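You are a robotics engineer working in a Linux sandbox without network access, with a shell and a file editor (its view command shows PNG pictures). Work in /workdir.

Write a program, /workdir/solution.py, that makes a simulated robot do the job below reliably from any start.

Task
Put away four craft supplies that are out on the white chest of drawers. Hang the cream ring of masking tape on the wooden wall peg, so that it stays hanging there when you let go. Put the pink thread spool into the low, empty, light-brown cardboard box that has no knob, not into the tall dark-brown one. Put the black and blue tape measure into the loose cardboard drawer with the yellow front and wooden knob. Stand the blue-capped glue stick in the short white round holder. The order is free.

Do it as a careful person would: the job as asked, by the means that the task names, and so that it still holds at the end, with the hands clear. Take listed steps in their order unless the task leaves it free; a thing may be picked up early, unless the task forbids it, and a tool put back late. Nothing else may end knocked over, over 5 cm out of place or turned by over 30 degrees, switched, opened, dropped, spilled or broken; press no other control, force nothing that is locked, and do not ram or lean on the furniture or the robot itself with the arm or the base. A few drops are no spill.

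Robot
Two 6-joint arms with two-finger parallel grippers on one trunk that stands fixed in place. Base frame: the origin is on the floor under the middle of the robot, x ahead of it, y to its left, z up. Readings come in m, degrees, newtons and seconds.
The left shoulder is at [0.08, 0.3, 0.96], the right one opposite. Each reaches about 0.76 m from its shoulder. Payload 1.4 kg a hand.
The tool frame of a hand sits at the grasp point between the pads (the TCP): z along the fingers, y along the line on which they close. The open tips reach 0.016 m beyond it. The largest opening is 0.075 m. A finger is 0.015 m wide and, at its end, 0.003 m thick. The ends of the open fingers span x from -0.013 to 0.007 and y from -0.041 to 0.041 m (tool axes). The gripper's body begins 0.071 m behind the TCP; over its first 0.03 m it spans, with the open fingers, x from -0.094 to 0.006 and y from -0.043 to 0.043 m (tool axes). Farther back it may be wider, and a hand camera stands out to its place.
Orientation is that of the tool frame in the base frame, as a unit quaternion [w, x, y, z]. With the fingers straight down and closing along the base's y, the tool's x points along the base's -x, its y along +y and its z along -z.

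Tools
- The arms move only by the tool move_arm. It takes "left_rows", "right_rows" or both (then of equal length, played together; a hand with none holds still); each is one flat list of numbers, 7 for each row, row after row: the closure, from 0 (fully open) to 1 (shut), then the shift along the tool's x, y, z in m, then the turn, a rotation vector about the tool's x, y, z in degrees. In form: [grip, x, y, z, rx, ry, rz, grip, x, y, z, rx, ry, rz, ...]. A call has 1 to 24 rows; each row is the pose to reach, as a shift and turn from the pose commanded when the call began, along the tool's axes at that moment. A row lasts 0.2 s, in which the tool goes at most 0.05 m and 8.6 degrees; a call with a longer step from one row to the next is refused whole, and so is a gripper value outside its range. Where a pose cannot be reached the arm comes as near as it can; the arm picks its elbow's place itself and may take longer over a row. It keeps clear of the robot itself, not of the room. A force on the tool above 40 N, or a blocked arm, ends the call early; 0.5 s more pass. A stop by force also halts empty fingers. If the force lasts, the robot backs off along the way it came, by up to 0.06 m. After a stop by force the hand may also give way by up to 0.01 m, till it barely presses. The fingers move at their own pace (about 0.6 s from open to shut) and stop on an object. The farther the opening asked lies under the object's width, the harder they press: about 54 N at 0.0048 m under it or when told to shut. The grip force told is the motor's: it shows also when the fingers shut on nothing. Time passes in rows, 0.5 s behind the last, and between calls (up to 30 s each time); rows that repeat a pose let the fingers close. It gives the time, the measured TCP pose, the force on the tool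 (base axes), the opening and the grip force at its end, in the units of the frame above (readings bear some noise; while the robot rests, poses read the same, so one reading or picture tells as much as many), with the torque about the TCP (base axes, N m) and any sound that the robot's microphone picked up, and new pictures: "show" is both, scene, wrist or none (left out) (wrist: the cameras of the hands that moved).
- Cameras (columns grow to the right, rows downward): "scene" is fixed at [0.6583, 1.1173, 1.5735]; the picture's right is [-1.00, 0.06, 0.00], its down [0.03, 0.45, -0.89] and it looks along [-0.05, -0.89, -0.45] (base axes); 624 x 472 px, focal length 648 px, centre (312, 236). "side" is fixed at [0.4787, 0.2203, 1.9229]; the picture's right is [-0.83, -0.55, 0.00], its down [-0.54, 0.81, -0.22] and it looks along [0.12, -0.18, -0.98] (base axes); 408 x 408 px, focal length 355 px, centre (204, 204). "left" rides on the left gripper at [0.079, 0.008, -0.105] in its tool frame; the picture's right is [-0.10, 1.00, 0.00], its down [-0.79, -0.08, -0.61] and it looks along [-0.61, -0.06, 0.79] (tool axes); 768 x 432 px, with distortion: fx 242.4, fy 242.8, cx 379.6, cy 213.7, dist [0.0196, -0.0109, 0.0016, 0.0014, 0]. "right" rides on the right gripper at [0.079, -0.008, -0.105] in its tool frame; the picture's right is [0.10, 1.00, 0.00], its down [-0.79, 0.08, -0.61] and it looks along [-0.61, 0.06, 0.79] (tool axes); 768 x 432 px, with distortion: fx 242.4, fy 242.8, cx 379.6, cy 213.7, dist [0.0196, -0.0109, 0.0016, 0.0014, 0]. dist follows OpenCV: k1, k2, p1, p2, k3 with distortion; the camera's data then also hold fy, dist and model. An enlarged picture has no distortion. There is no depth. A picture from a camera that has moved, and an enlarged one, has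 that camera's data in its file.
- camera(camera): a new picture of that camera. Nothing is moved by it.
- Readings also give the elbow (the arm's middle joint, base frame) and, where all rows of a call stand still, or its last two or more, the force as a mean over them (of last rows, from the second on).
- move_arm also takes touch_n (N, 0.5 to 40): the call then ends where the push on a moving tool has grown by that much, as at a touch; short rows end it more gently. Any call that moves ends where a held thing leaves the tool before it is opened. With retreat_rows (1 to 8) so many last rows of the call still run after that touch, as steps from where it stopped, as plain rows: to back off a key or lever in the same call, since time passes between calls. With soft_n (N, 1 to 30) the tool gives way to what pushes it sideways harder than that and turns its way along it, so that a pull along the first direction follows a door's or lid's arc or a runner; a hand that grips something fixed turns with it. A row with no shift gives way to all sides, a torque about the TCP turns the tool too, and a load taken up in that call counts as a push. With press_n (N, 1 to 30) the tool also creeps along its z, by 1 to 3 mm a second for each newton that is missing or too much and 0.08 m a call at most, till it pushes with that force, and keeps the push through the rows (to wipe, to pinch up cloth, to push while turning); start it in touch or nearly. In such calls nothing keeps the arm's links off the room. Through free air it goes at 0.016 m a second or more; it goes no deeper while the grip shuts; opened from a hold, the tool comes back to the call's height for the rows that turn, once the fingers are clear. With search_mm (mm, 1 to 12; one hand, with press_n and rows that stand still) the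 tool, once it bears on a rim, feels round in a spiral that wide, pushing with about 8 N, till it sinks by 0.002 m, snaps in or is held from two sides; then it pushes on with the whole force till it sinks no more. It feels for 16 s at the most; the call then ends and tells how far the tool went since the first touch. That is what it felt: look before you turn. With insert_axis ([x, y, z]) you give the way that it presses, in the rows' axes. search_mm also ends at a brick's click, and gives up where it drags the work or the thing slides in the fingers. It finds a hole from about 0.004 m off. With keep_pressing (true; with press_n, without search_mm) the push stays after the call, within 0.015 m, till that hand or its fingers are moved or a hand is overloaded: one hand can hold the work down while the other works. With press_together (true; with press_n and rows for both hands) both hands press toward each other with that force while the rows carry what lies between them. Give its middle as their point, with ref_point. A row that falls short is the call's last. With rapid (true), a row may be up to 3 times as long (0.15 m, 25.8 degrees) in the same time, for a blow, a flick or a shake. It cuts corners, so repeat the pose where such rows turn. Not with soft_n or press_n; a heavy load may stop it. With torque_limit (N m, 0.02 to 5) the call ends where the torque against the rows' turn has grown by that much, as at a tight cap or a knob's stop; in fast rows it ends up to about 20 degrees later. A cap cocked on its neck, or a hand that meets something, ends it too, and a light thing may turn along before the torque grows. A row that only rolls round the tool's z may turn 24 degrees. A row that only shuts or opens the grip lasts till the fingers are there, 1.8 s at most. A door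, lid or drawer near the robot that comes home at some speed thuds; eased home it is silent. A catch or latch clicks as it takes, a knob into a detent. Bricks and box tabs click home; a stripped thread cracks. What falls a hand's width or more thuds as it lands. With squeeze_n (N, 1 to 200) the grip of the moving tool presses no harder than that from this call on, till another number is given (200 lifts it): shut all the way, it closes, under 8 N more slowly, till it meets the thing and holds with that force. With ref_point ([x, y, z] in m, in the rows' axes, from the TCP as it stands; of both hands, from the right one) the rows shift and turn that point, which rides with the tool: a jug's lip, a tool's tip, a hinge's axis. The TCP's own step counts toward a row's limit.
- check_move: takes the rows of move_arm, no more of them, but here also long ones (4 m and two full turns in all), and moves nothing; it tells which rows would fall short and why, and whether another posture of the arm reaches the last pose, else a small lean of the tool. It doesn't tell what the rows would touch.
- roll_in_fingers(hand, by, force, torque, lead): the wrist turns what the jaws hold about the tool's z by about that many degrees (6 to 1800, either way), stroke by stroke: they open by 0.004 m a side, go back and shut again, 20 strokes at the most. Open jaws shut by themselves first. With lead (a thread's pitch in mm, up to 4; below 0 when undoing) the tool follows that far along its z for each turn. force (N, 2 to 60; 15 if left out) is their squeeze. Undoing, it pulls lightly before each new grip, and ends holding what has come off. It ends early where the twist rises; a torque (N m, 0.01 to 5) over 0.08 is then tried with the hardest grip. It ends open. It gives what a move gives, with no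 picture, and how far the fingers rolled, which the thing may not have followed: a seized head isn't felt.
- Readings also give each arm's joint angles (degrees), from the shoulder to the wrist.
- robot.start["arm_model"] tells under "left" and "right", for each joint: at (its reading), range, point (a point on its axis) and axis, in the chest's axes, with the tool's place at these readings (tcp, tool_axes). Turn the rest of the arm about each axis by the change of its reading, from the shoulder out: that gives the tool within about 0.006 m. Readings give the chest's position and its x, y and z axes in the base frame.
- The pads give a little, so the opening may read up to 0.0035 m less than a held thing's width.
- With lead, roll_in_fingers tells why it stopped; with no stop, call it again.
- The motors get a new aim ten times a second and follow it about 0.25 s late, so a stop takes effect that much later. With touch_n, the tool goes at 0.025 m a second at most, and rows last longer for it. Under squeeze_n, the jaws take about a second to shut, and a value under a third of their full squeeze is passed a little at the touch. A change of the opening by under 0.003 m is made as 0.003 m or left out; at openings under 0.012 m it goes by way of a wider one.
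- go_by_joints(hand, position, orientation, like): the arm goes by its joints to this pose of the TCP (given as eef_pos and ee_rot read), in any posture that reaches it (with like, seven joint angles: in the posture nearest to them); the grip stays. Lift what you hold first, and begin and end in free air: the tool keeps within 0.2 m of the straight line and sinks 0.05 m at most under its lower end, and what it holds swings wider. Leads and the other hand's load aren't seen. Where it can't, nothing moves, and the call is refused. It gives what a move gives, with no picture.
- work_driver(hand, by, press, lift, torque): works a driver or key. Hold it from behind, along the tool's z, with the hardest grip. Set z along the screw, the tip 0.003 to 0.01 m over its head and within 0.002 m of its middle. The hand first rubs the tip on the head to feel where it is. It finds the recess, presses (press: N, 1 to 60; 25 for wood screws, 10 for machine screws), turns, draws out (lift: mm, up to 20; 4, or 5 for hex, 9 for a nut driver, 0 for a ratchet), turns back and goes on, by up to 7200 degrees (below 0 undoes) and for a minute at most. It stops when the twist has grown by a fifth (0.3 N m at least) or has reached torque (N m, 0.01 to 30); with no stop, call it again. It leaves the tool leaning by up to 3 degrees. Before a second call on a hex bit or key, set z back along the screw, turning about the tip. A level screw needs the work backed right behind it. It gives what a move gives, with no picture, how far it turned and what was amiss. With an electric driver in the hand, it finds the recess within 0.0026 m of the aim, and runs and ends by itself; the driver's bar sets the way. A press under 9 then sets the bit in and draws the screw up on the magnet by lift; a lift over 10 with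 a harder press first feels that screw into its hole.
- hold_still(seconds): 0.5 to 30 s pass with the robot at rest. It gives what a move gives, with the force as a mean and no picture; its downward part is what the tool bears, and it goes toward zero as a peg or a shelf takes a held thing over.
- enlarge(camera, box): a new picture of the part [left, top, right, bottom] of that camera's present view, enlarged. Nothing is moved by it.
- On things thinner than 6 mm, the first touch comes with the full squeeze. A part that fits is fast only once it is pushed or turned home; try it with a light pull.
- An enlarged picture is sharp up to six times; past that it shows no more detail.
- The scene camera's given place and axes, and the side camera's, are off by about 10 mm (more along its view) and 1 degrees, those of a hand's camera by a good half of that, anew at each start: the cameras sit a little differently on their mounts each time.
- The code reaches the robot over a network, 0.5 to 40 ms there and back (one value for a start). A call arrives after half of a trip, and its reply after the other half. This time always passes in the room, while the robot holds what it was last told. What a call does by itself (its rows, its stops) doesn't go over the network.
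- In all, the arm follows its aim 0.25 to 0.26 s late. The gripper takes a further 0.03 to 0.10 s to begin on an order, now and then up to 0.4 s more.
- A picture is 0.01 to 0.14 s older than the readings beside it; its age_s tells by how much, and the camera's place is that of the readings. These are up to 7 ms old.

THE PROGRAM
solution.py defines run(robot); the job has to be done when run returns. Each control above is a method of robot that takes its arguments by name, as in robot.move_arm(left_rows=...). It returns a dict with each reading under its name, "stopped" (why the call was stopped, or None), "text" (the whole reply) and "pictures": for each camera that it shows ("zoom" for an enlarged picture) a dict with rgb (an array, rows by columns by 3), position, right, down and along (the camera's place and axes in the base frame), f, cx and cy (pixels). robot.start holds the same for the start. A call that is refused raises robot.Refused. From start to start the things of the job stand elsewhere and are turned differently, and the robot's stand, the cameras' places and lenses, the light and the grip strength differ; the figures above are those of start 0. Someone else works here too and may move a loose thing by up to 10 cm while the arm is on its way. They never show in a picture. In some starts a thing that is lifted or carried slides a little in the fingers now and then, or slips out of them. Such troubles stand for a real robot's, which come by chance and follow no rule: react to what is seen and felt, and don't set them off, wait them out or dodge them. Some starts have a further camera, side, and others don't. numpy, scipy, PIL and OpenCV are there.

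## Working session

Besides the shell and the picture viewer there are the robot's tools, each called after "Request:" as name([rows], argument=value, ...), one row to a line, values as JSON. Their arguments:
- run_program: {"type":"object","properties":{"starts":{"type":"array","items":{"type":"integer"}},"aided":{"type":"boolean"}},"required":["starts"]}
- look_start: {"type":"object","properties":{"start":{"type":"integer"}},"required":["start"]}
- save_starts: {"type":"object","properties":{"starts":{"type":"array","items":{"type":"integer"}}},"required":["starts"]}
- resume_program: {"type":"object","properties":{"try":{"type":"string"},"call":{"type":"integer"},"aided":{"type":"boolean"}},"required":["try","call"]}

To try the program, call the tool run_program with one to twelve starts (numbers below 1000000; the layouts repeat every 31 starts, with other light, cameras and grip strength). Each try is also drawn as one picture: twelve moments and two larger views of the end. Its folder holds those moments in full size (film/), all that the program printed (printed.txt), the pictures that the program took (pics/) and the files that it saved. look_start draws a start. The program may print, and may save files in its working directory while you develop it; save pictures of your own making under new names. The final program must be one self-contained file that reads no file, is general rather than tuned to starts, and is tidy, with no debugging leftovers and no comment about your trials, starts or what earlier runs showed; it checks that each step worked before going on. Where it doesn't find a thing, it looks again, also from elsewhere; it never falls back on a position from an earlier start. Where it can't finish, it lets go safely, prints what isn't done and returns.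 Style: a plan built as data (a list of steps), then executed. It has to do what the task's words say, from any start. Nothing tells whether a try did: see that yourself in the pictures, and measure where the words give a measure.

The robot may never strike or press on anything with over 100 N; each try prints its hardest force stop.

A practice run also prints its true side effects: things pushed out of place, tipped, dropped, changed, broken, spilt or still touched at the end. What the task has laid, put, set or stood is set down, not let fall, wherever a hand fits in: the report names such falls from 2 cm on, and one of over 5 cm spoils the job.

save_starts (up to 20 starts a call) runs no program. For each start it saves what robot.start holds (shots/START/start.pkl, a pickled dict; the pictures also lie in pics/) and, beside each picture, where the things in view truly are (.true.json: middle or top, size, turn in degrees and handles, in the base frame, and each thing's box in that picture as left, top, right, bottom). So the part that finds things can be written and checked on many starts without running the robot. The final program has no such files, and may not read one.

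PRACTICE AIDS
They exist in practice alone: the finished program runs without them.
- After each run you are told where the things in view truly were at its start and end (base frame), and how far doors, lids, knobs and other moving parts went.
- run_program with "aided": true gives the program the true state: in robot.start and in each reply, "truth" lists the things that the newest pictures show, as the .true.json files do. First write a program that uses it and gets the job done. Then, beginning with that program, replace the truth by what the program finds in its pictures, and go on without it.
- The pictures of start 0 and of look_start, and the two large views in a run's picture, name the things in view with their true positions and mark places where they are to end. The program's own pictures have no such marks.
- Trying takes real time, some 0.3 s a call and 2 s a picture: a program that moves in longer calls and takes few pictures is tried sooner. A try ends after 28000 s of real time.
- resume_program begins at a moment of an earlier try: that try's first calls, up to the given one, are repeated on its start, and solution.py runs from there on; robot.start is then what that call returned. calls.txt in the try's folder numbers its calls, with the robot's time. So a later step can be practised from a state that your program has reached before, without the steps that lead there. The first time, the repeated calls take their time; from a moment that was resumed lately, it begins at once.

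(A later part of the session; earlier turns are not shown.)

```bash
cd /workdir && sed -n 600,1150p solution.py
```

```text
# of the chest top, x toward the wall, y to the left and z up.
# ---------------------------------------------------------------------------------------------

def doubt(shift, turn):
    """Standard deviations of a pose, given in millimetres and degrees."""
    return np.concatenate([np.broadcast_to(shift, 3) * MM, np.broadcast_to(turn, 3) * DEG])


STAND_DOUBT = doubt((30, 30, 4), (0.2, 0.2, 4))
SHOULDER_DOUBT = doubt(2, 0.3)
MOUNT_DOUBT = doubt((4, 4, 8), 0.6)
RESTING_DOUBT = doubt((4, 4, 0.5), (0.7, 0.7, 5))
PEG_DOUBT = doubt((1, 10, 10), 0.5)
LOOSE_DOUBT = doubt(4, 4)
HELD_DOUBT = doubt((2, 0.7, 2), (2, 4, 2))
JOINT_DOUBT = np.array([0.6, 0.6, 0.6, 2.2, 2.2, 2.2]) * DEG
JOINT_PLAY = np.array([0.2, 0.2, 0.2, 0.5, 0.5, 0.5]) * DEG


@dataclass
class View:
    picture: Picture
    camera: np.ndarray       # its pose in the world
    hand: dict               # the poses of the hand's own parts and load in the camera's frame

    def __post_init__(self):
        pixels = np.mgrid[:self.picture.size[0]:4, :self.picture.size[1]:4].T
        depth = cast(self.hand, self.picture.rays(pixels.reshape(-1, 2)))[0]
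        self.clear = np.isinf(depth).reshape(pixels.shape[:2]).astype(np.float32)

    def sight(self, points):
        """The pixels of points of the world, and whether they are in sight."""
        local = apply(inv(self.camera), points)
        pixels = self.picture.project(local)
        return pixels, self.picture.shows(pixels) * (local[..., 2] > 0.02) * sample(self.clear, pixels / 4)

    def colour_at(self, points, colour):
        """How well points of the world show a colour; 0 where they are out of sight."""
        pixels, shown = self.sight(points)
        return self.picture.colour(COLOUR_NAMES.index(colour), pixels, 1) * shown


class World:
    """A Kalman filter over the poses of all things and the errors of both arms and cameras."""

    def __init__(self, start):
        self.arms = {hand: Arm(start, hand) for hand in HANDS}
        self.posture, self.opening = {}, {}
        self.read(start)
        self.last_seen_from = dict(self.posture)
        self.cameras_at_start = {hand: frame(*(start['pictures'][hand][key] for key in ('position', 'right', 'down', 'along')))
                                 for hand in HANDS}
        self.start_afresh()

    def start_afresh(self):
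        keys = ['chest', 'stand', *itertools.product(HANDS, ('shoulder', 'joints', 'mount')), *KINDS]
        self.slots = {key: slice(6 * i, 6 * i + 6) for i, key in enumerate(keys)}
        self.state, self.cov = np.zeros(6 * len(keys)), np.zeros((6 * len(keys),) * 2)
        self.anchors, self.holders = {}, {}
        self.missing = set(KINDS)      # never seen yet, or no longer where they were
        self.handled = set()           # once in the fingers, and so perhaps toppled
        self.stowed = set()            # put away, and so partly hidden
        self.put('chest', pose(), doubt(0, 0))
        self.put('stand', pose(-Z * CHEST_HEIGHT), STAND_DOUBT)
        for hand, arm in self.arms.items():
            self.put((hand, 'mount'), inv(arm.tool) @ self.cameras_at_start[hand], MOUNT_DOUBT)
            self.put((hand, 'shoulder'), pose(arm.points[0]), SHOULDER_DOUBT)
            self.put((hand, 'joints'), None, JOINT_DOUBT)

    def read(self, reply):
        for hand in HANDS:
            self.posture[hand] = np.radians(reply[f'{hand}_joint angles'])[JOINTS]
            self.opening[hand] = reply[f'{hand}_grip_width']

    def put(self, key, anchor, spread, holder=None):
        """Sets a pose afresh: in the world, or in the tool frame of the hand that holds the thing."""
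        slot = self.slots[key]
        self.state[slot] = self.cov[slot] = self.cov[:, slot] = 0
        self.anchors[key], self.holders[key] = anchor, holder
        self.missing.discard(key)
        self.stowed.discard(key)
        self.loosen(key, spread)

    def loosen(self, key, spread):
        self.cov[self.slots[key], self.slots[key]] += np.diag(spread ** 2)

    def forget(self, name):
        del self.anchors[name], self.holders[name]
        self.missing.add(name)

    def things(self, holder=None):
        """The known things that a hand holds, or that no hand holds."""
        return [name for name in KINDS if name in self.anchors and self.holders[name] == holder]

    def pose_of(self, name):
        holder = self.holders[name]
        return self.tool(holder) @ self.estimate(name) if holder else self.estimate(name)

    def estimate(self, key, state=None):
        change = (self.state if state is None else state)[..., self.slots[key]]
        T = pose(turn=change[..., 3:]) @ self.anchors[key]
        T[..., :3, 3] = place_of(self.anchors[key]) + change[..., :3]
        return T

    def base(self, hand, state=None):
        shoulder = hand, 'shoulder'
        return self.estimate('stand', state) @ self.estimate(shoulder, state) @ inv(self.anchors[shoulder])

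    def tool(self, hand, state=None):
        errors = (self.state if state is None else state)[..., self.slots[hand, 'joints']]
        return self.base(hand, state) @ self.arms[hand].tool_at(self.posture[hand] + errors)

    def links(self, hand, posture):
        """How the links have moved into the world when the joints read `posture`."""
        return self.base(hand) @ self.arms[hand].links(posture + self.state[self.slots[hand, 'joints']])

    def posture_for(self, hand, tool):
        """What the joints read when the tool truly has a pose, and the freedom left there."""
        posture, freedom = self.arms[hand].posture_for(inv(self.base(hand)) @ tool)
        return posture - self.state[self.slots[hand, 'joints']], freedom

    def hand_parts(self, hand, state=None):
        to_camera = inv(self.estimate((hand, 'mount'), state))
        parts = {name: to_camera @ pose(Y * side * self.opening[hand] / 2) for name, side in FINGERS.items()}
        return {**parts, 'palm': to_camera, **{name: to_camera @ self.estimate(name, state) for name in self.things(hand)}}

    def camera(self, hand, state=None):
        return self.tool(hand, state) @ self.estimate((hand, 'mount'), state)

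    def scenery(self, camera, state=None):
        things = {name: inv(camera) @ self.estimate(name, state) for name in self.things() if name not in self.missing}
        return {'chest': inv(camera), **things}

    def bodies(self, hand, state=None):
        """Everything that a hand's camera may see, in the camera's frame."""
        return {**self.scenery(self.camera(hand, state), state), **self.hand_parts(hand, state)}

    def absorb(self, hand, picture):
        """Learns from a picture that the hand's camera has just taken."""
        moved_by = min(1, 0.1 + norm(self.posture[hand] - self.last_seen_from[hand]) / (60 * DEG))
        self.last_seen_from[hand] = self.posture[hand]
        self.loosen((hand, 'joints'), JOINT_PLAY * moved_by)
        self.loosen((hand, 'shoulder'), doubt(0.7, 0))
        self.fit(hand, picture, list(FINGERS))
        for name in self.things(hand):
            self.loosen(name, HELD_DOUBT / 3)
            self.fit(hand, picture, [name])
        self.fit(hand, picture, list(self.scenery(self.camera(hand))))
        return self.view(hand, picture)

    def view(self, hand, picture):
        return View(picture, self.camera(hand), self.hand_parts(hand))

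    def linearised(self, hand, picture, names, state):
        """The outline of some bodies, and how its points move along their normals with the state."""
        outline = Outline(picture, self.bodies(hand, state), names)
        pixels = outline.pixels(self.bodies(hand, state + 1e-5 * np.eye(len(state))))
        return outline, dot(pixels - outline.pixel[:, None], outline.normal[:, None]) / 1e-5

    def aligned(self, hand, picture, names):
        """The likely state that lays the bodies' outline roughly on the picture's colour boundaries."""
        outline, slopes = self.linearised(hand, picture, names, self.state)
        if len(outline) < 12:
            return self.state
        weights = 1 / np.sqrt([np.sum(outline.owner == name) for name in outline.owner])
        weights /= weights.sum()
        variances, axes = np.linalg.eigh(self.cov)
        root = axes * np.sqrt(variances.clip(0))
        _, scatter, ways = np.linalg.svd(np.sqrt(weights)[:, None] * slopes @ root, full_matrices=False)
        ways = ways[:6] @ root.T

        def cost(guesses, blur):
            pixels = outline.pixels(self.bodies(hand, self.state + guesses @ ways))
            return 0.002 * dot(guesses, guesses) - weights @ outline.boundary(pixels, blur)
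        blurs = [blur for blur in (12, 8, 8, 4, 4) if blur < 2 * scatter[0]] + [2, 2, 1]
        return self.state + evolve(cost, RANDOM.normal(0, 1.5, (500, 6)), blurs)[0] @ ways

    def fit(self, hand, picture, names):
        """Updates the filter with the edges of some bodies."""
        state = self.aligned(hand, picture, names)
        for tolerance in (2.5, 1.7, 1.2, 1):
            outline, slopes = self.linearised(hand, picture, names, state)
            offset, weight = outline.match(tolerance)
            crowd = np.array([weight[outline.owner == name].sum() for name in outline.owner])
            weight = weight / (5 + crowd / 15) / outline.blur() ** 2
            cov = np.linalg.solve(np.eye(len(state)) + self.cov @ (slopes.T * weight @ slopes), self.cov)
            state = self.state + cov @ slopes.T @ (weight * (offset + slopes @ (state - self.state)))
        self.state, self.cov = state, (cov + cov.T) / 2

    def find_chest(self, views):
        """Finds roughly where the robot stands, from the white of the chest top, which outshines the wall."""
        points = np.mgrid[0.1:1:0.012, -0.45:0.7:0.012, CHEST_HEIGHT:1].reshape(3, -1).T
        in_world, votes = apply(self.estimate('stand'), points), 0
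        for view in views:
            pixels, shown = view.sight(in_world)
            brightness = sample(view.picture.tone[..., 0], pixels) - 999 * (shown < 0.5)
            votes += view.colour_at(in_world, 'white') * (brightness > np.percentile(brightness, 96) - 25) - 0.24 * shown

        def stand(guesses):
            return inv(pose(guesses * (1, 1, 0) + Z * CHEST_HEIGHT, guesses * Z))

        def cost(guesses, _):
            x, y, _ = apply(stand(guesses), points).T
            return -votes @ ((0 < x) & (x < CHEST_DEPTH) & (y < 0))
        best, _ = evolve(cost, RANDOM.uniform((0.15, -0.1, -0.3), (0.65, 0.7, 0.3), (1000, 3)), range(6))
        self.put('stand', stand(best), STAND_DOUBT)


# ---------------------------------------------------------------------------------------------
# Finding things, and checking that they are still where they were
# ---------------------------------------------------------------------------------------------

WELL_SHOWN = 0.4       # share of a thing's outline that a view must show to tell that it is gone
GONE, FOUND, CERTAIN = 0.07, 0.13, 0.22      # scores of a supposed pose
OVERLAP = 4 * MM       # by which two things may seem to cut into each other
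first = operator.itemgetter(0)


def yaws(kind, rest, step):
    """The turns about the vertical, `step` degrees apart, in which a resting thing looks different."""
    return np.arange(0, max(kind.repeats if rest[2, 2] > 0.5 else 360, 1), step) * DEG


def middle_of(name, T):
    return apply(T, KINDS[name].centre[None])[..., 0, :]


def nudged(name, T, changes, axes=pose()):
    """A thing's poses after shifts along `axes` and turns about them, through its middle."""
    middle = shifted(axes, middle_of(name, T) - place_of(axes))
    return middle @ pose(changes[..., :3], changes[..., 3:]) @ inv(middle) @ T


@dataclass
class Evidence:
    shown: float = 0       # the share of the thing's outline that the best view would show
    score: float = 0       # how well the views bear out its edges and colours
    weight: float = 0      # how much the score counts for in a search


class Finder:
    """Tests supposed poses of things against some views."""

    def __init__(self, world, views):
        self.world, self.views = world, views

    def outlines(self, name, T):
        for view in self.views:
            bodies = {**self.world.scenery(view.camera), **view.hand, name: inv(view.camera) @ T}
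            outline = Outline(view.picture, bodies, [name])
            if len(outline) > 8:
                yield outline, view, bodies

    def evidence(self, name, T):
        """What the views say to a thing being at T."""
        shown, edges, colours = 0, [(np.zeros(3), np.ones(3))], [np.zeros((0, 2))]
        for outline, view, bodies in self.outlines(name, T):
            shown = max(shown, len(outline) / outline.whole[name])
            edges.append((outline.match(1.5)[1], np.where(outline.inside == COLOUR_NAMES.index('grey'), 0.3, 1)))
            colours.append(view.picture.colouring(bodies, name, outline.pixel))
        colour, agreement = np.vstack(colours).T
        groups = [agreement[colour == index] for index in np.unique(colour)]
        if not groups:
            return Evidence()
        colouring = np.average([np.log(group.mean() + 0.03) for group in groups],
                               weights=[min(len(group), 25) for group in groups])
        matches, weights = np.hstack(edges)
        proven = COLOUR_NAMES.index(KINDS[name].proof or KINDS[name].mark) in colour
        return Evidence(shown, np.average(matches, weights=weights) * np.exp(colouring),
                        min(1, shown / WELL_SHOWN) * (1 if proven else 0.4))

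    def leftover_cast(self):
        """The factor on red, green and blue by which the known things' colours are still off."""
        off = np.vstack([view.picture.leftover_cast({**self.world.scenery(view.camera), **view.hand}) for view in self.views])
        return np.exp(np.median(off, 0) @ np.linalg.inv(TONES)[1:]) if len(off) > 50 else 1

    def likely_places(self, name, rest):
        """Places on the chest top (for the peg: on the wall) at which the thing's telling colour shows."""
        kind = KINDS[name]
        if name == 'peg':
            places = np.mgrid[CHEST_DEPTH:1, -CHEST_WIDTH:0.3:0.01, 0.1:0.45:0.01]
        else:
            places = np.mgrid[0:CHEST_DEPTH:0.008, -CHEST_WIDTH:0:0.008, 0:1]
        places = np.moveaxis(places, 0, -1)
        marks = (places[..., None, :] + apply(turned(Z, yaw) @ rest, kind.marks) for yaw in yaws(kind, rest, 45))
        score = np.max([sum(view.colour_at(points, kind.mark) for view in self.views).mean(-1) for points in marks], 0)
        peaks = (score == ndimage.maximum_filter(score, 7)) & (score > 0.4 * score.max())
        return places[peaks][np.argsort(-score[peaks])[:8]]

    def settled(self, name, T, spread, blurs, axes=pose()):
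        """The pose near T at which a thing's outline best suits the views, and its cost.

        The search spreads along and about `axes`.
        """
        outlines = list(self.outlines(name, T))
        if not outlines:
            return T, 0
        count = sum(len(outline) for outline, _, _ in outlines) + 20

        def cost(guesses, blur):
            stack = nudged(name, T, guesses, axes)
            return -sum(outline.boundary(outline.pixels({name: inv(view.camera) @ stack}), blur).sum(0)
                        for outline, view, _ in outlines) / count
        best, least = evolve(cost, RANDOM.normal(size=(200, 6)) * spread, blurs, keep=15, brood=120)
        return nudged(name, T, best, axes), least

    def polished(self, name, T, spread):
        """The pose near T at which a thing's outline lies best on the edges in the views."""
        for tolerance in (3, 2.5, 2, 1.5):
            stack, equations = nudged(name, T, np.diag(spread) / 1000), [np.eye(6, 7) * 3]
            for outline, view, _ in self.outlines(name, T):
                pixels = outline.pixels({name: inv(view.camera) @ stack})
                slopes = dot(pixels - outline.pixel[:, None], outline.normal[:, None]) * 1000
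                offset, weight = outline.match(tolerance)
                equations.append(np.column_stack([slopes, offset]) * np.sqrt(weight)[:, None])
            equations = np.vstack(equations)
            T = nudged(name, T, spread * np.linalg.lstsq(equations[:, :6], equations[:, 6], rcond=None)[0])
        return T

    def best_near(self, name, T, spread, axes):
        """The best score and pose that a thing may have slid or tipped to from T."""
        tries = []
        for share in (0.2, 0.5, 1, 1):
            near, _ = self.settled(name, T, share * spread, (6, 4, 4, 2), axes)
            near, _ = self.settled(name, near, min(share, 0.5) * spread / 2, (2, 2, 1, 1, 1), axes)
            tries.append((self.evidence(name, near).score, near))
        return max(tries, key=first)

    def leaning(self, name, T):
        return self.best_near(name, T, doubt(8, (15, 15, 10 if KINDS[name].repeats else 0)), T)

    def sightings(self, name):
        """Free resting poses at which a thing may be, each with its score, the best first."""
        world, kind, found = self.world, KINDS[name], []
        spread = doubt((0, 8, 8), 0) if name == 'peg' else doubt((8, 8, 0), (0, 0, 10))
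        has_vanished = name in world.missing and name in world.anchors
        for rest in (pose(), *(kind.toppled if has_vanished or name in world.handled else ())):
            for place in self.likely_places(name, rest):
                tries = [self.settled(name, pose(place, Z * yaw) @ rest, spread, (3, 2)) for yaw in yaws(kind, rest, 30)]
                for T, _ in sorted(tries, key=lambda attempt: attempt[1])[:2]:
                    T, _ = self.settled(name, T, spread / 3, (2, 1, 1, 1))
                    found.append((self.evidence(name, T).score, T))
        found.sort(key=first, reverse=True)
        for _, T in found[:4]:
            T = self.polished(name, T, spread)
            found.append((self.evidence(name, T).score, T))
        if name in world.handled and len(self.views) > 1:
            for score, T in found[:3]:
                better, T = self.leaning(name, T)
                found += [(better, T)] * int(better > 1.4 * score)
        found = [(score * self.evidence(name, T).weight, T) for score, T in found if self.is_free(name, T)]
        return sorted(found, key=first, reverse=True)

    def is_free(self, name, T):
        """Whether a thing at T would be clear of the others, or else within the walls of one of them."""
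        skin = apply(T, KINDS[name].skin)
        for other in set(self.world.things()) - self.world.missing - {name}:
            points = apply(inv(self.world.estimate(other)), skin)
            for part in SHAPES[other]:
                if part.outer.distance(points).min() < -OVERLAP:
                    under_rim = points[points[:, 2] < part.high[2] - OVERLAP]
                    if not (part.cavity and name in self.world.handled
                            and part.cavity.beyond_walls(under_rim).max() < OVERLAP):
                        return False
        return name == 'peg' or skin[:, 2].min() > -2 * OVERLAP and skin[:, 0].max() < CHEST_DEPTH + 2 * OVERLAP

    def find(self, names, needed, spread=RESTING_DOUBT):
        """Looks for things anywhere and enters those found, the surest first."""
        wanted = set(names)
        sightings = [(score, name, T) for name in sorted(wanted) for score, T in self.sightings(name)]
        for score, name, T in sorted(sightings, key=first, reverse=True):
            if name in wanted and score > needed and self.is_free(name, T):
                self.world.put(name, T, PEG_DOUBT if name == 'peg' else spread)
                wanted.remove(name)

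    def review(self, name):
        """Checks that a thing is still where it was, and follows it if it has been moved."""
        world, before = self.world, self.world.estimate(name)
        shown, score, _ = astuple(self.evidence(name, before))
        lost, stowed = name in world.missing, name in world.stowed
        if score < (GONE if stowed else CERTAIN) and (lost or shown > WELL_SHOWN):
            for better, T in self.sightings(name):
                distance = norm(middle_of(name, T) - middle_of(name, before))
                if better > max(1.7 * score, CERTAIN if stowed or distance > 0.15 else FOUND):
                    return world.put(name, T, RESTING_DOUBT)
        if score > FOUND:
            world.missing.discard(name)
        elif score < GONE and shown > WELL_SHOWN and not stowed:
            world.missing.add(name)

    def follow_load(self, hand, name):
        """Follows a held thing that may have slid or swung between the pads."""
        world, tool = self.world, self.world.tool(hand)
        score = self.evidence(name, world.pose_of(name)).score
        better, T = self.best_near(name, world.pose_of(name), doubt((12, 0.3, 12), (1, 22, 1)), tool)
        if better > max(1.25 * score, FOUND):
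            world.put(name, inv(tool) @ T, HELD_DOUBT, hand)

    def follow_released(self, name):
        """Follows a thing that may have tipped as it was let go, and marks it as missing if it doesn't show."""
        score = self.evidence(name, self.world.estimate(name)).score
        better, T = self.leaning(name, self.world.estimate(name))
        if better > max(1.4 * score, FOUND) and self.is_free(name, T):
            self.world.put(name, T, LOOSE_DOUBT)
        elif score < GONE:
            self.world.missing.add(name)


# ---------------------------------------------------------------------------------------------
# Room to move in
# ---------------------------------------------------------------------------------------------

AMPLE = 0.03      # more room than this counts for no more
FIXTURES = [
    block('white', (0, CHEST_DEPTH), (-CHEST_WIDTH, 0), (-0.2, 0)),      # the chest
    block('grey', (-0.3, 0.5), (-1, 0.5), (-0.3, -0.06)),                # its knobs, the bench, the stand
    block('grey', (CHEST_DEPTH, 0.7), (-1, 0.5), (-0.1, 0.7)),           # the wall
    block('wood', (0.2, 0.5), (-1, 0.1), (0.49, 0.7)),                   # the shelf
    block('black', (0.4, 0.5), (-1, -0.07), (0.3, 0.5)),                 # its brackets
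    block('wood', (0, 0.35), (0.14, 0.5), (-0.1, 0.08)),                 # the press on the bench
    block('wood', (0.06, 0.23), (0.18, 0.5), (0, 0.23)),                 # its screw and handle
]


class Obstacles:
    def __init__(self, world, names, fixtures=FIXTURES):
        self.parts = [(part, pose()) for part in fixtures]
        self.parts += [(part, world.estimate(name)) for name in names for part in SHAPES[name]]

    def distances(self, points, radii=0):
        """How far balls round the points (..., n, 3) are from the nearest obstacle, up to AMPLE."""
        flat, radii = points.reshape(-1, 3), np.broadcast_to(radii, points.shape[:-1]).ravel()
        lowest = flat[:, 2] - radii - AMPLE
        distances = np.full(len(flat), AMPLE)
        for part, T in self.parts:
            corners = apply(T, part.outer.corners)
            low, high = corners.min(0), corners.max(0)
            near = np.flatnonzero(lowest < high[2])
            for axis in range(3):
                near = near[np.abs(flat[near, axis] - (low + high)[axis] / 2) < (high - low)[axis] / 2 + radii[near] + AMPLE]
            distances[near] = np.minimum(distances[near], part.distance(apply(inv(T), flat[near])) - radii[near])
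        return distances.reshape(points.shape[:-1])

    def room(self, points, radii=0):
        return self.distances(points, radii).min(-1)


def finger_points():
    """Points on the skin of the finger that opens toward +y, with the jaws shut."""
    tip, root = (part.outer.corners for part in SHAPES['finger+'])
    across = np.array([(0, 0, 1, 0), (1, 0, 0, 0), (0, 1, 0, 0), (0, 0, 0, 1), (0, 0.5, 0, 0.5)])
    return np.vstack([np.linspace(across @ tip[:4], across @ tip[4:], 6).reshape(-1, 3),
                      np.linspace(across @ root[:4], across @ root[4:], 7)[1:].reshape(-1, 3)])


FINGER_POINTS = finger_points()
# Balls (x, y, z, radius in the tool frame) round a finger's foot, the palm, the motor and the camera.
FOOT_BALLS = np.array([(x, 15, -63, 11) for x in range(-86, 0, 14)]) * MM
HAND_BALLS = np.array([*((x, y, -81, 17) for x in (-80, -56, -32, -8) for y in (-29, 0, 29)),
                       *((-44, 0, z, 33) for z in (-120, -150, -180)),
                       *((x, 0, -120, 12) for x in (0, 20, 40, 60))]) * MM
CAMERA_BEHIND_LENS, CAMERA_RADIUS = 0.011, 0.021


def arm_room(world, hand, obstacles, postures, opening):
    """The room that an arm and its hand have in postures (guesses, n, 6), with the jaws at `opening`."""
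    arm, links = world.arms[hand], world.links(hand, postures)
    tool = links[5] @ arm.tool
    finger = np.vstack([np.pad(FINGER_POINTS, ((0, 0), (0, 1))), FOOT_BALLS])
    finger = finger + np.multiply.outer(np.reshape(opening, (-1, 1, 1)), (0, 0.5, 0, 0))
    camera = apply(world.estimate((hand, 'mount')), -CAMERA_BEHIND_LENS * Z[None])
    balls = [(apply(tool, finger[..., :3] * (1, side, 1)), finger[0, 0, :, 3]) for side in (1, -1)]
    for points, _ in balls:      # over the chest top the fingers make do with a third of the room
        points[..., 2] = np.minimum(3 * (points[..., 2] - 2 * MM), np.maximum(points[..., 2], 0.018))
    balls += [(apply(tool, HAND_BALLS[:, :3]), HAND_BALLS[:, 3]), (apply(tool, camera), [CAMERA_RADIUS]),
              (apply(links[2], np.linspace(arm.points[2], arm.points[3], 6)), [0.04] * 6),
              (apply(links[3], np.array([arm.points[4], 1.6 * arm.points[4] - 0.6 * arm.wrist])), [0.04] * 2)]
    points, radii = zip(*balls)
    return obstacles.room(np.concatenate(points, -2), np.concatenate(radii))


# ---------------------------------------------------------------------------------------------
# Planning how to take a thing, carry it and set it down
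# ---------------------------------------------------------------------------------------------

IMPOSSIBLE = 50                          # the cost from which on a plan is not carried out
PAD = np.array([-3, 0, 3]) * MM          # the middle of the pads in the tool frame
APPROACH = 0.075                         # length of the straight way to a grasp
FULL_TURN = (-4, 4)


def shortage(have, need, wish):
    """The cost of having less than one wishes; below `need` it is IMPOSSIBLE."""
    return 3 * ((wish - have).clip(0) / wish) ** 2 + (have < need) * IMPOSSIBLE * (1 + (need - have) / wish)


def line(end, shift, count):
    """Poses (guesses, count, 4, 4) from `end` on along `shift`."""
    return shifted(end[:, None], shift[:, None] * np.linspace(0, 1, count)[:, None])


@dataclass
class Grip:
    """A way to pinch a thing: its width there and the ranges of the pinched point, in millimetres."""
    width: float
    x: tuple = (0, 0)
    y: tuple = (0, 0)
    z: tuple = (0, 0)
    spin: tuple = FULL_TURN      # of the whole grip about the thing's z
    turn: float = 0              # degrees from closing along the thing's y to closing along its z

    def bounds(self):
        pinched = np.array([self.x, self.y, self.z]) * MM
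        return np.vstack([pinched, self.spin, (-1, 1), FULL_TURN, (0, 1), (4 * MM, 18 * MM), (0, 7 * MM)])

    def taking(self, T, choices):
        """For a thing at T: the tool's pose in the thing's frame, the way up from there, the opening."""
        spin, side, pitch, slant, gap, toward_tips = choices[:, 3:].T
        grasp = (turned(Z, spin) @ pose(choices[:, :3], X * self.turn * DEG) @ turned(Z, np.pi * (side > 0))
                 @ turned(Y, np.pi + pitch) @ pose(-PAD - np.outer(toward_tips, Z)))
        way = unit(Z * (1 - slant[:, None]) - (T @ grasp)[:, :3, 2] * slant[:, None])
        return grasp, APPROACH * way, np.minimum(self.width * MM + 2 * gap, JAW_SPAN)


def leaning(choices):
    yaw, toward, lean = choices[:, :3].T
    return turned(Z, toward) @ turned(Y, lean) @ turned(Z, yaw - toward)


@dataclass
class Into:
    """The goal of resting in an open container; `leans` are costs of leaning by 0, 45, 90 ... degrees."""
    name: str
    leans: tuple
    hover = 0.018      # the height over its last pose at which the thing is checked a last time
    gap = 5 * MM       # by which each finger lets go

    def bounds(self):
        return np.array([FULL_TURN, FULL_TURN, (0, np.pi), (-0.025, 0.025), (-0.025, 0.025), (0, 0.035), (0, 1)])

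    def setting(self, T, thing, grasp, choices):
        """For the container at T: the thing's last pose, the ways in and out, and what they cost."""
        lean, x, y, drop, slant = choices[:, 2:].T
        walls = SHAPES[self.name][0]
        rest = leaning(choices)
        lowest = apply(rest, KINDS[thing].corners)[..., 2].min(-1)
        place = np.stack([x, y, walls.cavity.corners[:, 2].min() + drop - lowest], -1)
        rest = T @ shifted(rest, place - middle_of(thing, rest) * (1, 1, 0))
        way = Z - (rest @ grasp)[:, :3, 2] * (1, 1, 0) * slant[:, None]
        way *= np.maximum(walls.high[2] + 0.025 - self.hover - drop, 0.03)[:, None]
        cost = np.interp(lean, np.linspace(0, np.pi, len(self.leans)), self.leans) + 20 * np.hypot(x, y)
```

```bash
cd /workdir && sed -n 1150,1712p solution.py
```

```text
        cost = np.interp(lean, np.linspace(0, np.pi, len(self.leans)), self.leans) + 20 * np.hypot(x, y)
        cost += np.interp(drop, (0, 0.014, 0.035), (0, 4, 25))
        return rest, way, way + Z * self.hover, cost

    def holds(self, T, thing, thing_pose):
        middle = apply(inv(T), middle_of(thing, thing_pose)[None])
        return SHAPES[self.name][0].cavity.distance(middle)[0] < 0


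@dataclass
class Onto:
    """The goal of a ring hanging on the peg."""
    name: str
    hover, gap = 0.025, 17 * MM
    LENGTH, RADIUS, BORE = 0.087, 0.006, 0.038

    def bounds(self):
        return np.array([FULL_TURN, FULL_TURN, (0, 30 * DEG), (0.025, 0.062)])

    def setting(self, T, thing, grasp, choices):
        lean, out = choices[:, 2:].T
        dowel = T @ DOWEL
        rest = dowel @ leaning(choices)
        axis, outward = rest[:, :3, 2], dowel[:3, 2]
        upward, rocked = unit(Z - axis * axis[:, 2:]), KINDS[thing].centre[2] * np.abs(axis - outward)[:, 2:]
        bearing = place_of(dowel) + outward * out[:, None] + Z * (self.RADIUS + rocked)
        rest = shifted(rest, bearing - self.BORE * upward - middle_of(thing, rest))
        way = outward * (self.LENGTH - out + 0.04 + self.BORE * np.sin(lean))[:, None]
        return rest, way, 0.07 * axis, 2 * (lean / (20 * DEG)) ** 2 + 2 * ((out - 0.035) / 0.025) ** 2

    def holds(self, T, thing, thing_pose):
        x, y, out = apply(inv(T @ DOWEL), middle_of(thing, thing_pose)[None])[0]
        return 0 < out < self.LENGTH - 0.008 and np.hypot(x, y) < self.BORE + 0.008


class Aside:
    """The goal of resting on the bare chest top, best upright or with its head toward the robot."""
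    name, hover, gap = 'chest', 0.018, 10 * MM

    def bounds(self):
        return np.array([FULL_TURN, FULL_TURN, (-1, 1), (0.06, 0.3), (-0.44, -0.06)])

    def setting(self, T, thing, grasp, choices):
        kind = KINDS[thing]
        yaw, spin, toppled = choices[:, :3].T
        rests = np.array([pose(), *kind.toppled])[(toppled > 0) * len(kind.toppled)]
        rest = T @ pose(np.pad(choices[:, 3:], ((0, 0), (0, 1))), np.outer(yaw, Z)) @ rests
        rest = rest @ turned(Z, np.pi * (spin > 0) if kind.repeats else spin)
        way = np.tile(0.05 * Z, (len(rest), 1))
        return rest, way, way + Z * self.hover, (toppled > 0) * (8 + 6 * rest[:, 0, 2])


ASIDE = Aside()


@dataclass
class Plan:
    hand: str
    thing: str
    goal: object
    grip: Grip
    take: np.ndarray       # the choices for Grip.taking
    put: np.ndarray        # the choices for the goal's setting
    cost: float


def drawn(bounds, count):
    """Random choices, of which a good share lie right on a lower bound."""
    low, high = bounds.T
    return RANDOM.uniform(low - 0.5 * (high - low) * (low == 0), high, (count, len(bounds))).clip(low, high)


evolve_plans = functools.partial(evolve, batch=3000)


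class Planner:
    """Weighs the ways in which one hand may take a thing and bring it to its goal."""

    def __init__(self, world, hand, thing, goal, grip):
        self.world, self.hand, self.thing, self.goal, self.grip = world, hand, thing, goal, grip
        self.skin = KINDS[thing].skin
        self.all = Obstacles(world, world.things())
        self.others = Obstacles(world, [name for name in world.things() if name != thing])

    def plan(self, take, put, cost):
        return Plan(self.hand, self.thing, self.goal, self.grip, take, put, cost)

    def judged(self, legs, cost):
        """Adds the cost of legs, each (tool poses, opening, obstacles, needed room, the load's poses)."""
        solved = [self.world.posture_for(self.hand, tools) for tools, *_ in legs]
        cost = cost + sum(shortage(freedom.min(1), 0, 15 * DEG) for _, freedom in solved)
        worth = np.flatnonzero(cost < IMPOSSIBLE)
        worth = worth[np.argsort(cost[worth] + RANDOM.exponential(3, len(worth)))[:350]]
        crowding = np.full(len(cost), 10.0 * IMPOSSIBLE)
        crowding[worth] = 0
        for (_, opening, obstacles, need, loads), (postures, _) in zip(legs, solved):
            if len(worth):
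                room = arm_room(self.world, self.hand, obstacles, postures[worth], opening[worth])
                crowding[worth] += shortage(room.min(1), 2 * MM, 0.018) + shortage(room[:, -1], 8 * MM, AMPLE) / 3
                room = self.others.room(apply(loads[worth], self.skin))
                crowding[worth] += shortage(room.min(1), need, 0.014)
        return cost + crowding

    def take_leg(self, choices):
        T = self.world.estimate(self.thing)
        grasp, way, opening = self.grip.taking(T, choices)
        tools = line(T @ grasp, way, 4)
        askew = np.abs(tools[:, 0, 2, 1])
        cost = 30 * askew ** 2 + 2 * IMPOSSIBLE * (askew > 0.5) + norm(way[:, :2]) / APPROACH + 600 * choices[:, -1]
        return grasp, (tools, opening, self.all, -3 * MM, (tools @ inv(grasp)[:, None])[:, 1:]), cost

    def put_leg(self, grasp, choices):
        rest, way_in, way_out, cost = self.goal.setting(self.world.estimate(self.goal.name), self.thing, grasp, choices)
        loads = line(shifted(rest, Z * self.goal.hover), way_in, 5)
        tools = np.concatenate([line(rest @ grasp, way_out, 3), loads @ grasp[..., None, :, :]], 1)
        return (tools, np.full(len(rest), min(self.grip.width * MM + 2 * self.goal.gap, JAW_SPAN)), self.others, 1 * MM, loads), cost

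    def takes(self):
        """A varied stock of choices by which the thing can be taken; it may be empty."""
        bounds, stock = self.grip.bounds(), []

        def cost(guesses, _):
            _, leg, costs = self.take_leg(guesses.clip(*bounds.T))
            costs = self.judged([leg], costs)
            stock.extend(guesses[costs < IMPOSSIBLE].clip(*bounds.T))
            return costs
        for side in (-1, 1, -1, 1):
            guesses = drawn(bounds, 10000)
            bounds[4] = guesses[:, 4] = side
            if evolve_plans(cost, guesses, range(1))[1] > IMPOSSIBLE / 10:
                evolve_plans(cost, guesses, range(9), brood=300)
        return np.array(stock)

    def whole(self, takes):
        """The best plan for a thing that is not yet in the hand."""
        bounds = np.vstack([self.grip.bounds(), self.goal.bounds()])
        split = len(self.grip.bounds())

        def cost(guesses, _):
            take, put = np.split(guesses.clip(*bounds.T), [split], 1)
            grasp, taking, take_cost = self.take_leg(take)
            putting, put_cost = self.put_leg(grasp, put)
            swing = norm(turn_of(inv(taking[0][:, 0]) @ putting[0][:, 0]))
            return self.judged([taking, putting], take_cost + put_cost + 0.3 * swing)
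        guesses = np.hstack([RANDOM.choice(takes, 20000), drawn(self.goal.bounds(), 20000)])
        best, least = evolve_plans(cost, guesses, range(14), keep=40, brood=300)
        return self.plan(*np.split(best.clip(*bounds.T), [split]), least)

    def rest_of(self, plan):
        """The plan made anew for the thing as it now sits in the hand."""
        bounds, grasp = self.goal.bounds(), inv(self.world.estimate(self.thing))

        def cost(guesses, _):
            leg, put_cost = self.put_leg(grasp, guesses.clip(*bounds.T))
            swing = norm(turn_of(inv(self.world.tool(self.hand)) @ leg[0][:, 0]))
            return self.judged([leg], put_cost + 0.6 * swing)
        guesses = drawn(bounds, 5000)
        if plan.goal is self.goal:
            guesses[:300] = plan.put + RANDOM.normal(0, 0.03, (300, len(bounds))) * np.ptp(bounds, axis=1)
            guesses[0] = plan.put
        best, least = evolve_plans(cost, guesses, range(8), brood=200)
        return self.plan(plan.take, best.clip(*bounds.T), least)


def best_plan(world, thing, goal, grips, detour):
    """The best way to bring a thing to its goal, or at the extra cost `detour` to set it aside first."""
    stocks = [(hand, grip, Planner(world, hand, thing, goal, grip).takes()) for hand in HANDS for grip in grips]
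    options = [(IMPOSSIBLE + detour, None)]
    for target, extra in ((goal, 0), (goal, 0), (ASIDE, detour)):
        if min(options, key=first)[0] > extra + 5:
            plans = [Planner(world, hand, thing, target, grip).whole(takes) for hand, grip, takes in stocks if len(takes)]
            options += [(plan.cost + extra, plan) for plan in plans if plan.cost < IMPOSSIBLE]
    return min(options, key=first)[1]


def route(world, hand, end):
    """Postures from the present one to `end` that keep the arm and its load clear, and the least room."""
    start, obstacles = world.posture[hand], Obstacles(world, world.things())
    load = [apply(world.estimate(name), KINDS[name].skin[::2]) for name in world.things(hand)]
    arm = world.arms[hand]
    share = np.linspace(0, 1, 21)[:, None]

    def paths(bends):
        bulge = 4 * share * (1 - share) * (bends[:, None, :6] + bends[:, None, 6:] * (2 * share - 1))
        return start + (end - start) * share + bulge

    def room(postures):
        tools = world.links(hand, postures)[5] @ arm.tool
        return np.min([arm_room(world, hand, obstacles, postures, world.opening[hand]),
                       *(obstacles.room(apply(tools, points)) for points in load)], axis=0)

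    def cost(bends, _):
        postures = paths(bends)[:, 1:-1]
        cramped = (AMPLE - room(postures)) / AMPLE
        beyond = (np.abs(postures - arm.limits.mean(1)) - np.ptp(arm.limits, axis=1) / 2 + 3 * DEG).clip(0)
        straight = (arm.straight + LEAST_BEND - postures[..., 2]).clip(0)
        return (cramped ** 2 + 4 * cramped.clip(0.7) - 2.8).sum(1) + 30 * (beyond.sum(2) + straight).sum(1) + 2 * norm(bends)
    bends = np.zeros(12)
    if cost(bends[None], None)[0] > 0.3:
        bends, _ = evolve(cost, np.vstack([bends, RANDOM.normal(0, 12 * DEG, (200, 12))]), range(8), keep=20, brood=100)
    path = paths(bends[None])
    return path[0], room(path)[0, 2:-2].min()


# ---------------------------------------------------------------------------------------------
# The job
# ---------------------------------------------------------------------------------------------

@dataclass
class Step:
    words: str
    thing: str
    goal: object
    grips: list
    squeeze: float      # newtons


STEPS = [
    Step('put the tape measure into the drawer', 'measure', Into('drawer', (0, 5, 2, 5, 5)),
         [Grip(32, x=(-8, 8), z=(36, 48), spin=(0, 0)),
          Grip(67, x=(-4, 4), y=(-5, 5), z=(33, 33), spin=(0, 0), turn=90)], 35),
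    Step('stand the glue stick in the holder', 'glue', Into('holder', (0, 15, 99, 99, 99)), [Grip(24, z=(45, 87))], 25),
    Step('put the thread spool into the box', 'spool', Into('box', (0, 4, 1, 4, 0)),
         [Grip(30, z=(14, 28)), Grip(40, x=(-6, 6), z=(20, 20), turn=90)], 25),
    Step('hang the masking tape on the peg', 'ring', Onto('peg'), [Grip(19, y=(47, 47), z=(18, 24))], 30),
]

ROUNDS, ATTEMPTS = 2, 8
PARKED = np.radians([0, -25, 105, 70, 90, 0])
# Postures high over the chest from which a hand's camera looks at it: two for a first survey, then others.
SURVEY = np.radians([[25, -15, 91, 74, 95, 8], [62, -8, 68, 76, 122, -105]])
ELSEWHERE = np.radians([[38, -3, 54, 80, 106, -105], [45, -15, 70, 70, 110, -60], [10, -20, 80, 75, 80, 0]])
LOOKOUTS = [(hand, posture) for postures in (ELSEWHERE, SURVEY) for hand in HANDS for posture in postures]
BRISK, STEADY, GENTLE = 0.04, 0.02, 0.008      # metres a row
TOUCH = 20                                     # newtons, well above the joints' friction


class Setback(Exception):
    """Something has not gone as planned, so the step has to be thought over."""


class Hands:
    """Moves the arms and keeps the world up to date with what they read."""

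    def __init__(self, robot, world):
        self.robot, self.world = robot, world
        self.closure = dict.fromkeys(HANDS, 0)
        self.held_at = {}      # the opening with which each full hand took its load

    def send(self, hand, poses, **options):
        """Plays poses given in the tool's present frame; tells whether a touch has cut them short."""
        rows = np.column_stack([np.full(len(poses), self.closure[hand]), place_of(poses), turn_of(poses) / DEG])
        try:
            reply = self.robot.move_arm(**{f'{hand}_rows': rows.ravel().tolist()}, **options)
        except self.robot.Refused as refusal:
            raise Setback(f'a move was refused: {refusal}')
        self.world.read(reply)
        for name in self.world.things(hand):
            if self.world.opening[hand] < self.held_at[hand] - 8 * MM:
                self.world.forget(name)
                raise Setback(f'the {name} has left the fingers')
        if reply['stopped'] and 'touch_n' not in options:
            raise Setback(f'the arm was stopped: {reply["stopped"]}')
        return bool(reply['stopped'])

    def follow(self, hand, postures, pace, **options):
        """Goes through closely spaced postures, easing in and out."""
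        arm, path = self.world.arms[hand], np.vstack([self.world.posture[hand], postures])
        tools = arm.tool_at(path)
        steps = inv(tools[:-1]) @ tools[1:]
        effort = np.maximum(norm(place_of(steps)) / pace, norm(turn_of(steps)) / (7 * DEG))
        progress = np.concatenate([[0], np.cumsum(effort)])
        count = int(np.ceil(progress[-1] * 1.1)) + 2
        speeds = np.minimum(np.minimum(np.arange(1, count + 1), np.arange(count, 0, -1)), 2)
        marks = np.concatenate([[0], np.cumsum(speeds) / speeds.sum(), [1]]) * progress[-1]
        tools = arm.tool_at(np.column_stack([np.interp(marks, progress, joint) for joint in path.T]))
        for i in range(0, len(tools) - 1, 24):
            if self.send(hand, inv(tools[i]) @ tools[i + 1:i + 25], **options):
                break

    def swing(self, hand, posture):
        self.follow(hand, np.linspace(self.world.posture[hand], posture, 30), BRISK)

    def travel(self, hand, posture):
        """Goes to a posture round whatever is in the way."""
        if norm(posture - self.world.posture[hand]) > 5 * DEG:
            path, room = route(self.world, hand, posture)
            if room < 0:
                raise Setback('there is no free way')
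            self.follow(hand, path, BRISK * (0.75 if self.world.things(hand) else 1))

    def reach(self, hand, target, pace=STEADY, tolerance=2 * MM, **options):
        """Goes straight to a true pose of the tool, and makes up for the joints' give."""
        for _ in range(3):
            start = self.world.tool(hand)
            step = inv(start) @ target
            if norm(place_of(step)) < tolerance and norm(turn_of(step)) < tolerance / 0.08:
                break
            shares = np.linspace(0.1, 1, 10)[:, None]
            postures, _ = self.world.posture_for(hand, start @ pose(shares * place_of(step), shares * turn_of(step)))
            self.follow(hand, postures, pace, **options)

    def set_jaws(self, hand, opening, **options):
        self.closure[hand] = float(np.clip(1 - opening / JAW_SPAN, 0, 1))
        self.send(hand, pose(np.zeros((6 if options else 3, 3))), **options)

    def photograph(self, hand):
        return self.robot.camera(camera=hand)['pictures'][hand]


class Worker:
    """Carries out steps, checking each move and starting over after a setback."""

    def __init__(self, robot):
        self.world = World(robot.start)
        self.hands = Hands(robot, self.world)
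        self.white = {}                               # each camera's colour cast
        self.lookouts = itertools.cycle(LOOKOUTS)
        self.alarms = dict.fromkeys(KINDS, 0)         # how often each thing has failed to show
        self.active = HANDS[0]                        # the hand that was last sent out
        self.way_back = None                          # a free pose for it, while it is down among things
        self.plan = None                              # by which it has taken its load

    # Looking

    def get_bearings(self):
        """Raises the hands and finds the chest and everything on it."""
        world, hands = self.world, self.hands
        for hand in HANDS:
            hands.reach(hand, shifted(world.tool(hand), (-0.03, 0, 0.13)), BRISK, tolerance=0.03)
            hands.swing(hand, PARKED)
        for postures in (SURVEY, ELSEWHERE):
            shots = {hand: [] for hand in HANDS}
            for hand in HANDS:
                for posture in postures:
                    hands.swing(hand, posture)
                    shots[hand].append((world.posture[hand], hands.photograph(hand)))
                hands.swing(hand, PARKED)
            self.survey(shots)
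            if len(world.missing) < len(KINDS) / 3:
                break
        self.search(KINDS)

    def survey(self, shots):
        """Works out the stand, the things and the cameras' colours from each hand's postures and pictures."""
        world = self.world
        world.start_afresh()
        self.white = {hand: rough_white([data for _, data in shots[hand]]) for hand in HANDS}

        def studied(study):
            present, views = dict(world.posture), []
            for hand in HANDS:
                own = [study(hand, Picture(data, self.white[hand])) for world.posture[hand], data in shots[hand]]
                self.white[hand] = np.float32(self.white[hand] * Finder(world, own).leftover_cast())
                views += own
            world.posture = present
            return views
        world.find_chest(studied(world.view))
        for names, needed in ((LANDMARKS, FOUND), (KINDS, CERTAIN), (KINDS, FOUND)):
            studied(world.absorb)
            Finder(world, studied(world.absorb)).find(world.missing & set(names), needed, 2 * RESTING_DOUBT)
        studied(world.absorb)

    def look(self, hand, load_shows=True):
        """Takes a picture, learns from it and checks the things in it."""
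        world = self.world
        view = world.absorb(hand, Picture(self.hands.photograph(hand), self.white[hand]))
        for name in world.things(hand) if load_shows else ():
            Finder(world, [view]).follow_load(hand, name)
        finder = Finder(world, [world.view(hand, view.picture)])
        for name in world.things():
            finder.review(name)
        finder.find(set(KINDS) - set(world.anchors), CERTAIN)
        return finder.views[0]

    def search(self, names):
        """Looks for missing things from here and then from one place after another; tells whether all are found."""
        world, views = self.world, []
        if world.missing & set(names):
            views.append(self.look(self.active))
        for _ in LOOKOUTS:
            if not world.missing & set(names):
                break
            hand, posture = next(self.lookouts)
            if hand == self.active or not world.things(self.active):
                self.bring_up(hand, posture)
                views = [*views[-2:], self.look(hand)]
                Finder(world, views).find(world.missing & set(names), FOUND)
        return not world.missing & set(names)

    def watch(self, names, planned, load_shows=True):
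        """Looks, and gives up the plan if what it was made for has changed."""
        world = self.world
        self.look(self.active, load_shows)
        for name in world.missing & set(names):
            self.alarms[name] += 1
            if self.alarms[name] <= 2:
                raise Setback(f'the {name} does not show')
            world.missing.discard(name)
        for name, before in planned.items():
            change = inv(before) @ world.estimate(name)
            strayed = norm(middle_of(name, change) - KINDS[name].centre) > 0.01
            if strayed or name in names and norm(turn_of(change)) > 12 * DEG:
                raise Setback(f'the {name} is not where it was')

    def snapshot(self):
        return {name: self.world.estimate(name) for name in KINDS if name in self.world.anchors}

    def is_done(self, step):
        world = self.world
        return (not world.missing & {step.thing, step.goal.name} and not world.holders[step.thing]
                and step.goal.holds(world.estimate(step.goal.name), step.thing, world.estimate(step.thing)))

    # Handling

    def bring_up(self, hand, posture):
        """Moves a hand to a posture, with the other out of its way."""
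        self.hands.travel(HANDS[hand == 'left'], PARKED)
        self.active = hand
        self.hands.travel(hand, posture)

    def back_off(self):
        """Brings the hand out from among the things, and opens it if it is shut on nothing."""
        hand = self.active
        if self.way_back is not None:
            self.hands.reach(hand, self.way_back, tolerance=0.01)
            self.way_back = None
        if self.hands.closure[hand] == 1 and not self.world.things(hand):
            self.hands.set_jaws(hand, JAW_SPAN)

    def take(self, plan, squeeze):
        world, hands, hand, planned = self.world, self.hands, plan.hand, self.snapshot()

        def aim(share):
            grasp, way, _ = plan.grip.taking(world.estimate(plan.thing), plan.take[None])
            return shifted(world.estimate(plan.thing) @ grasp, share * way)[0]
        self.bring_up(hand, world.posture_for(hand, aim(1))[0])
        self.watch([plan.thing], planned)
        self.way_back = aim(1)
        hands.set_jaws(hand, plan.grip.taking(pose(), plan.take[None])[2][0])
        hands.reach(hand, aim(1), tolerance=5 * MM)
        for share in (0.5, 0):
            hands.reach(hand, aim(share), STEADY if share else GENTLE)
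            self.watch([plan.thing], planned)
        hands.reach(hand, aim(0), GENTLE)
        self.grasp(plan, squeeze)
        self.back_off()

    def grasp(self, plan, squeeze):
        world, hand, thing = self.world, plan.hand, plan.thing
        opening, before = world.opening[hand], world.tool(hand)
        world.handled.add(thing)
        self.hands.set_jaws(hand, 0, squeeze_n=squeeze)
        if abs(world.opening[hand] - plan.grip.width * MM) > 6 * MM:
            world.missing.add(thing)
            self.hands.set_jaws(hand, opening)
            raise Setback(f'the jaws did not shut on the {thing}')
        held = inv(before) @ world.estimate(thing)
        pinched = apply(held @ turned(Z, plan.take[3]), plan.take[None, :3])[0]
        world.put(thing, shifted(held, -Y * pinched[1]), HELD_DOUBT / 2, hand)
        self.hands.held_at[hand], self.plan = world.opening[hand], plan

    def deliver(self, goal):
        """Brings the held thing to a goal, or sets it aside if that can't be done in the present grip."""
        world, hands, hand, thing = self.world, self.hands, self.plan.hand, self.plan.thing
        self.look(hand)
        for goal in (goal, ASIDE):
            plan = Planner(world, hand, thing, goal, self.plan.grip).rest_of(self.plan)
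            if plan.cost < IMPOSSIBLE:
                break
        else:
            raise Setback(f'there is no room to set the {thing} down')
        names, planned = [thing, goal.name], self.snapshot()

        def aim(hover, way_in=0, way_out=0):
            grasp = inv(world.estimate(thing))
            rest, inward, outward, _ = goal.setting(world.estimate(goal.name), thing, grasp, plan.put[None])
            return shifted(rest @ grasp, hover * goal.hover * Z + way_in * inward + way_out * outward)[0]
        self.bring_up(hand, world.posture_for(hand, aim(1, 1))[0])
        self.watch(names, planned)
        self.way_back = aim(1, 1)
        for share in (0.85, 0.4, 0):
            hands.reach(hand, aim(1, share))
            self.watch(names, planned, load_shows=share > 0.5)
        hands.reach(hand, aim(0), GENTLE, touch_n=TOUCH)
        self.release(goal.gap, aim(0, way_out=1))

    def release(self, gap, way_back):
        """Lets the held thing go, backs off and sees where it has come to rest."""
        world, hand, thing = self.world, self.plan.hand, self.plan.thing
        world.put(thing, world.pose_of(thing), LOOSE_DOUBT)
        world.stowed.add(thing)
        self.way_back = way_back
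        self.hands.set_jaws(hand, world.opening[hand] + 2 * (gap + MM))
        self.back_off()
        Finder(world, [self.look(hand)]).follow_released(thing)

    def lower_load(self):
        """The last resort: sets the held thing down on whatever is below it."""
        above = self.world.tool(self.active)
        self.hands.reach(self.active, shifted(above, -Z * above[2, 3]), GENTLE, touch_n=TOUCH)
        self.release(ASIDE.gap, above)

    # Steps

    def tried(self, action, *arguments):
        """Runs an action, and reports a setback or a failed computation instead of passing it on."""
        try:
            return action(*arguments)
        except (Setback, ValueError, LookupError) as setback:
            print(f'Setback: {setback}.')

    def advance(self, step):
        """Does what a step needs next; tells whether nothing more can be done for it."""
        world = self.world
        self.back_off()
        if not self.search([step.thing, step.goal.name]):
            print(f'Cannot find the {" or the ".join(world.missing & {step.thing, step.goal.name})}.')
            return True
        if self.is_done(step):
            world.stowed.add(step.thing)
            return True
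        if not world.holders[step.thing]:
            world.stowed.discard(step.thing)
            was_set_aside = self.plan and self.plan.thing == step.thing and self.plan.goal is ASIDE
            plan = best_plan(world, step.thing, step.goal, step.grips, 40 if was_set_aside else 15)
            if not plan:
                world.missing.add(step.thing)
                raise Setback(f'there is no way to take the {step.thing}')
            self.take(plan, step.squeeze)
        self.deliver(self.plan.goal)
        return False

    def carry_out(self, step):
        """Works at a step until it is seen to be done or the attempts are spent, and leaves the hand empty."""
        for _ in range(ATTEMPTS):
            if self.tried(self.advance, step):
                break
        for way_out in ((self.deliver, ASIDE), (self.deliver, ASIDE), (self.lower_load,)):
            self.tried(self.back_off)
            if self.world.things(self.active):
                self.tried(*way_out)

    def withdraw(self):
        """Takes the hands clear and looks over the chest once more."""
        self.back_off()
        for hand in (self.active, HANDS[self.active == 'left']):
            self.hands.travel(hand, PARKED)
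        for hand in HANDS:
            self.look(hand)


def run(robot):
    worker, left_to_do = Worker(robot), STEPS
    worker.tried(worker.get_bearings)
    for _ in range(ROUNDS):
        if left_to_do and worker.white:
            for step in left_to_do:
                worker.carry_out(step)
            worker.tried(worker.withdraw)
            left_to_do = [step for step in STEPS if not worker.is_done(step)]
    for step in STEPS:
        print(f'{"Not done" if step in left_to_do else "Done"}: {step.words}.')
```

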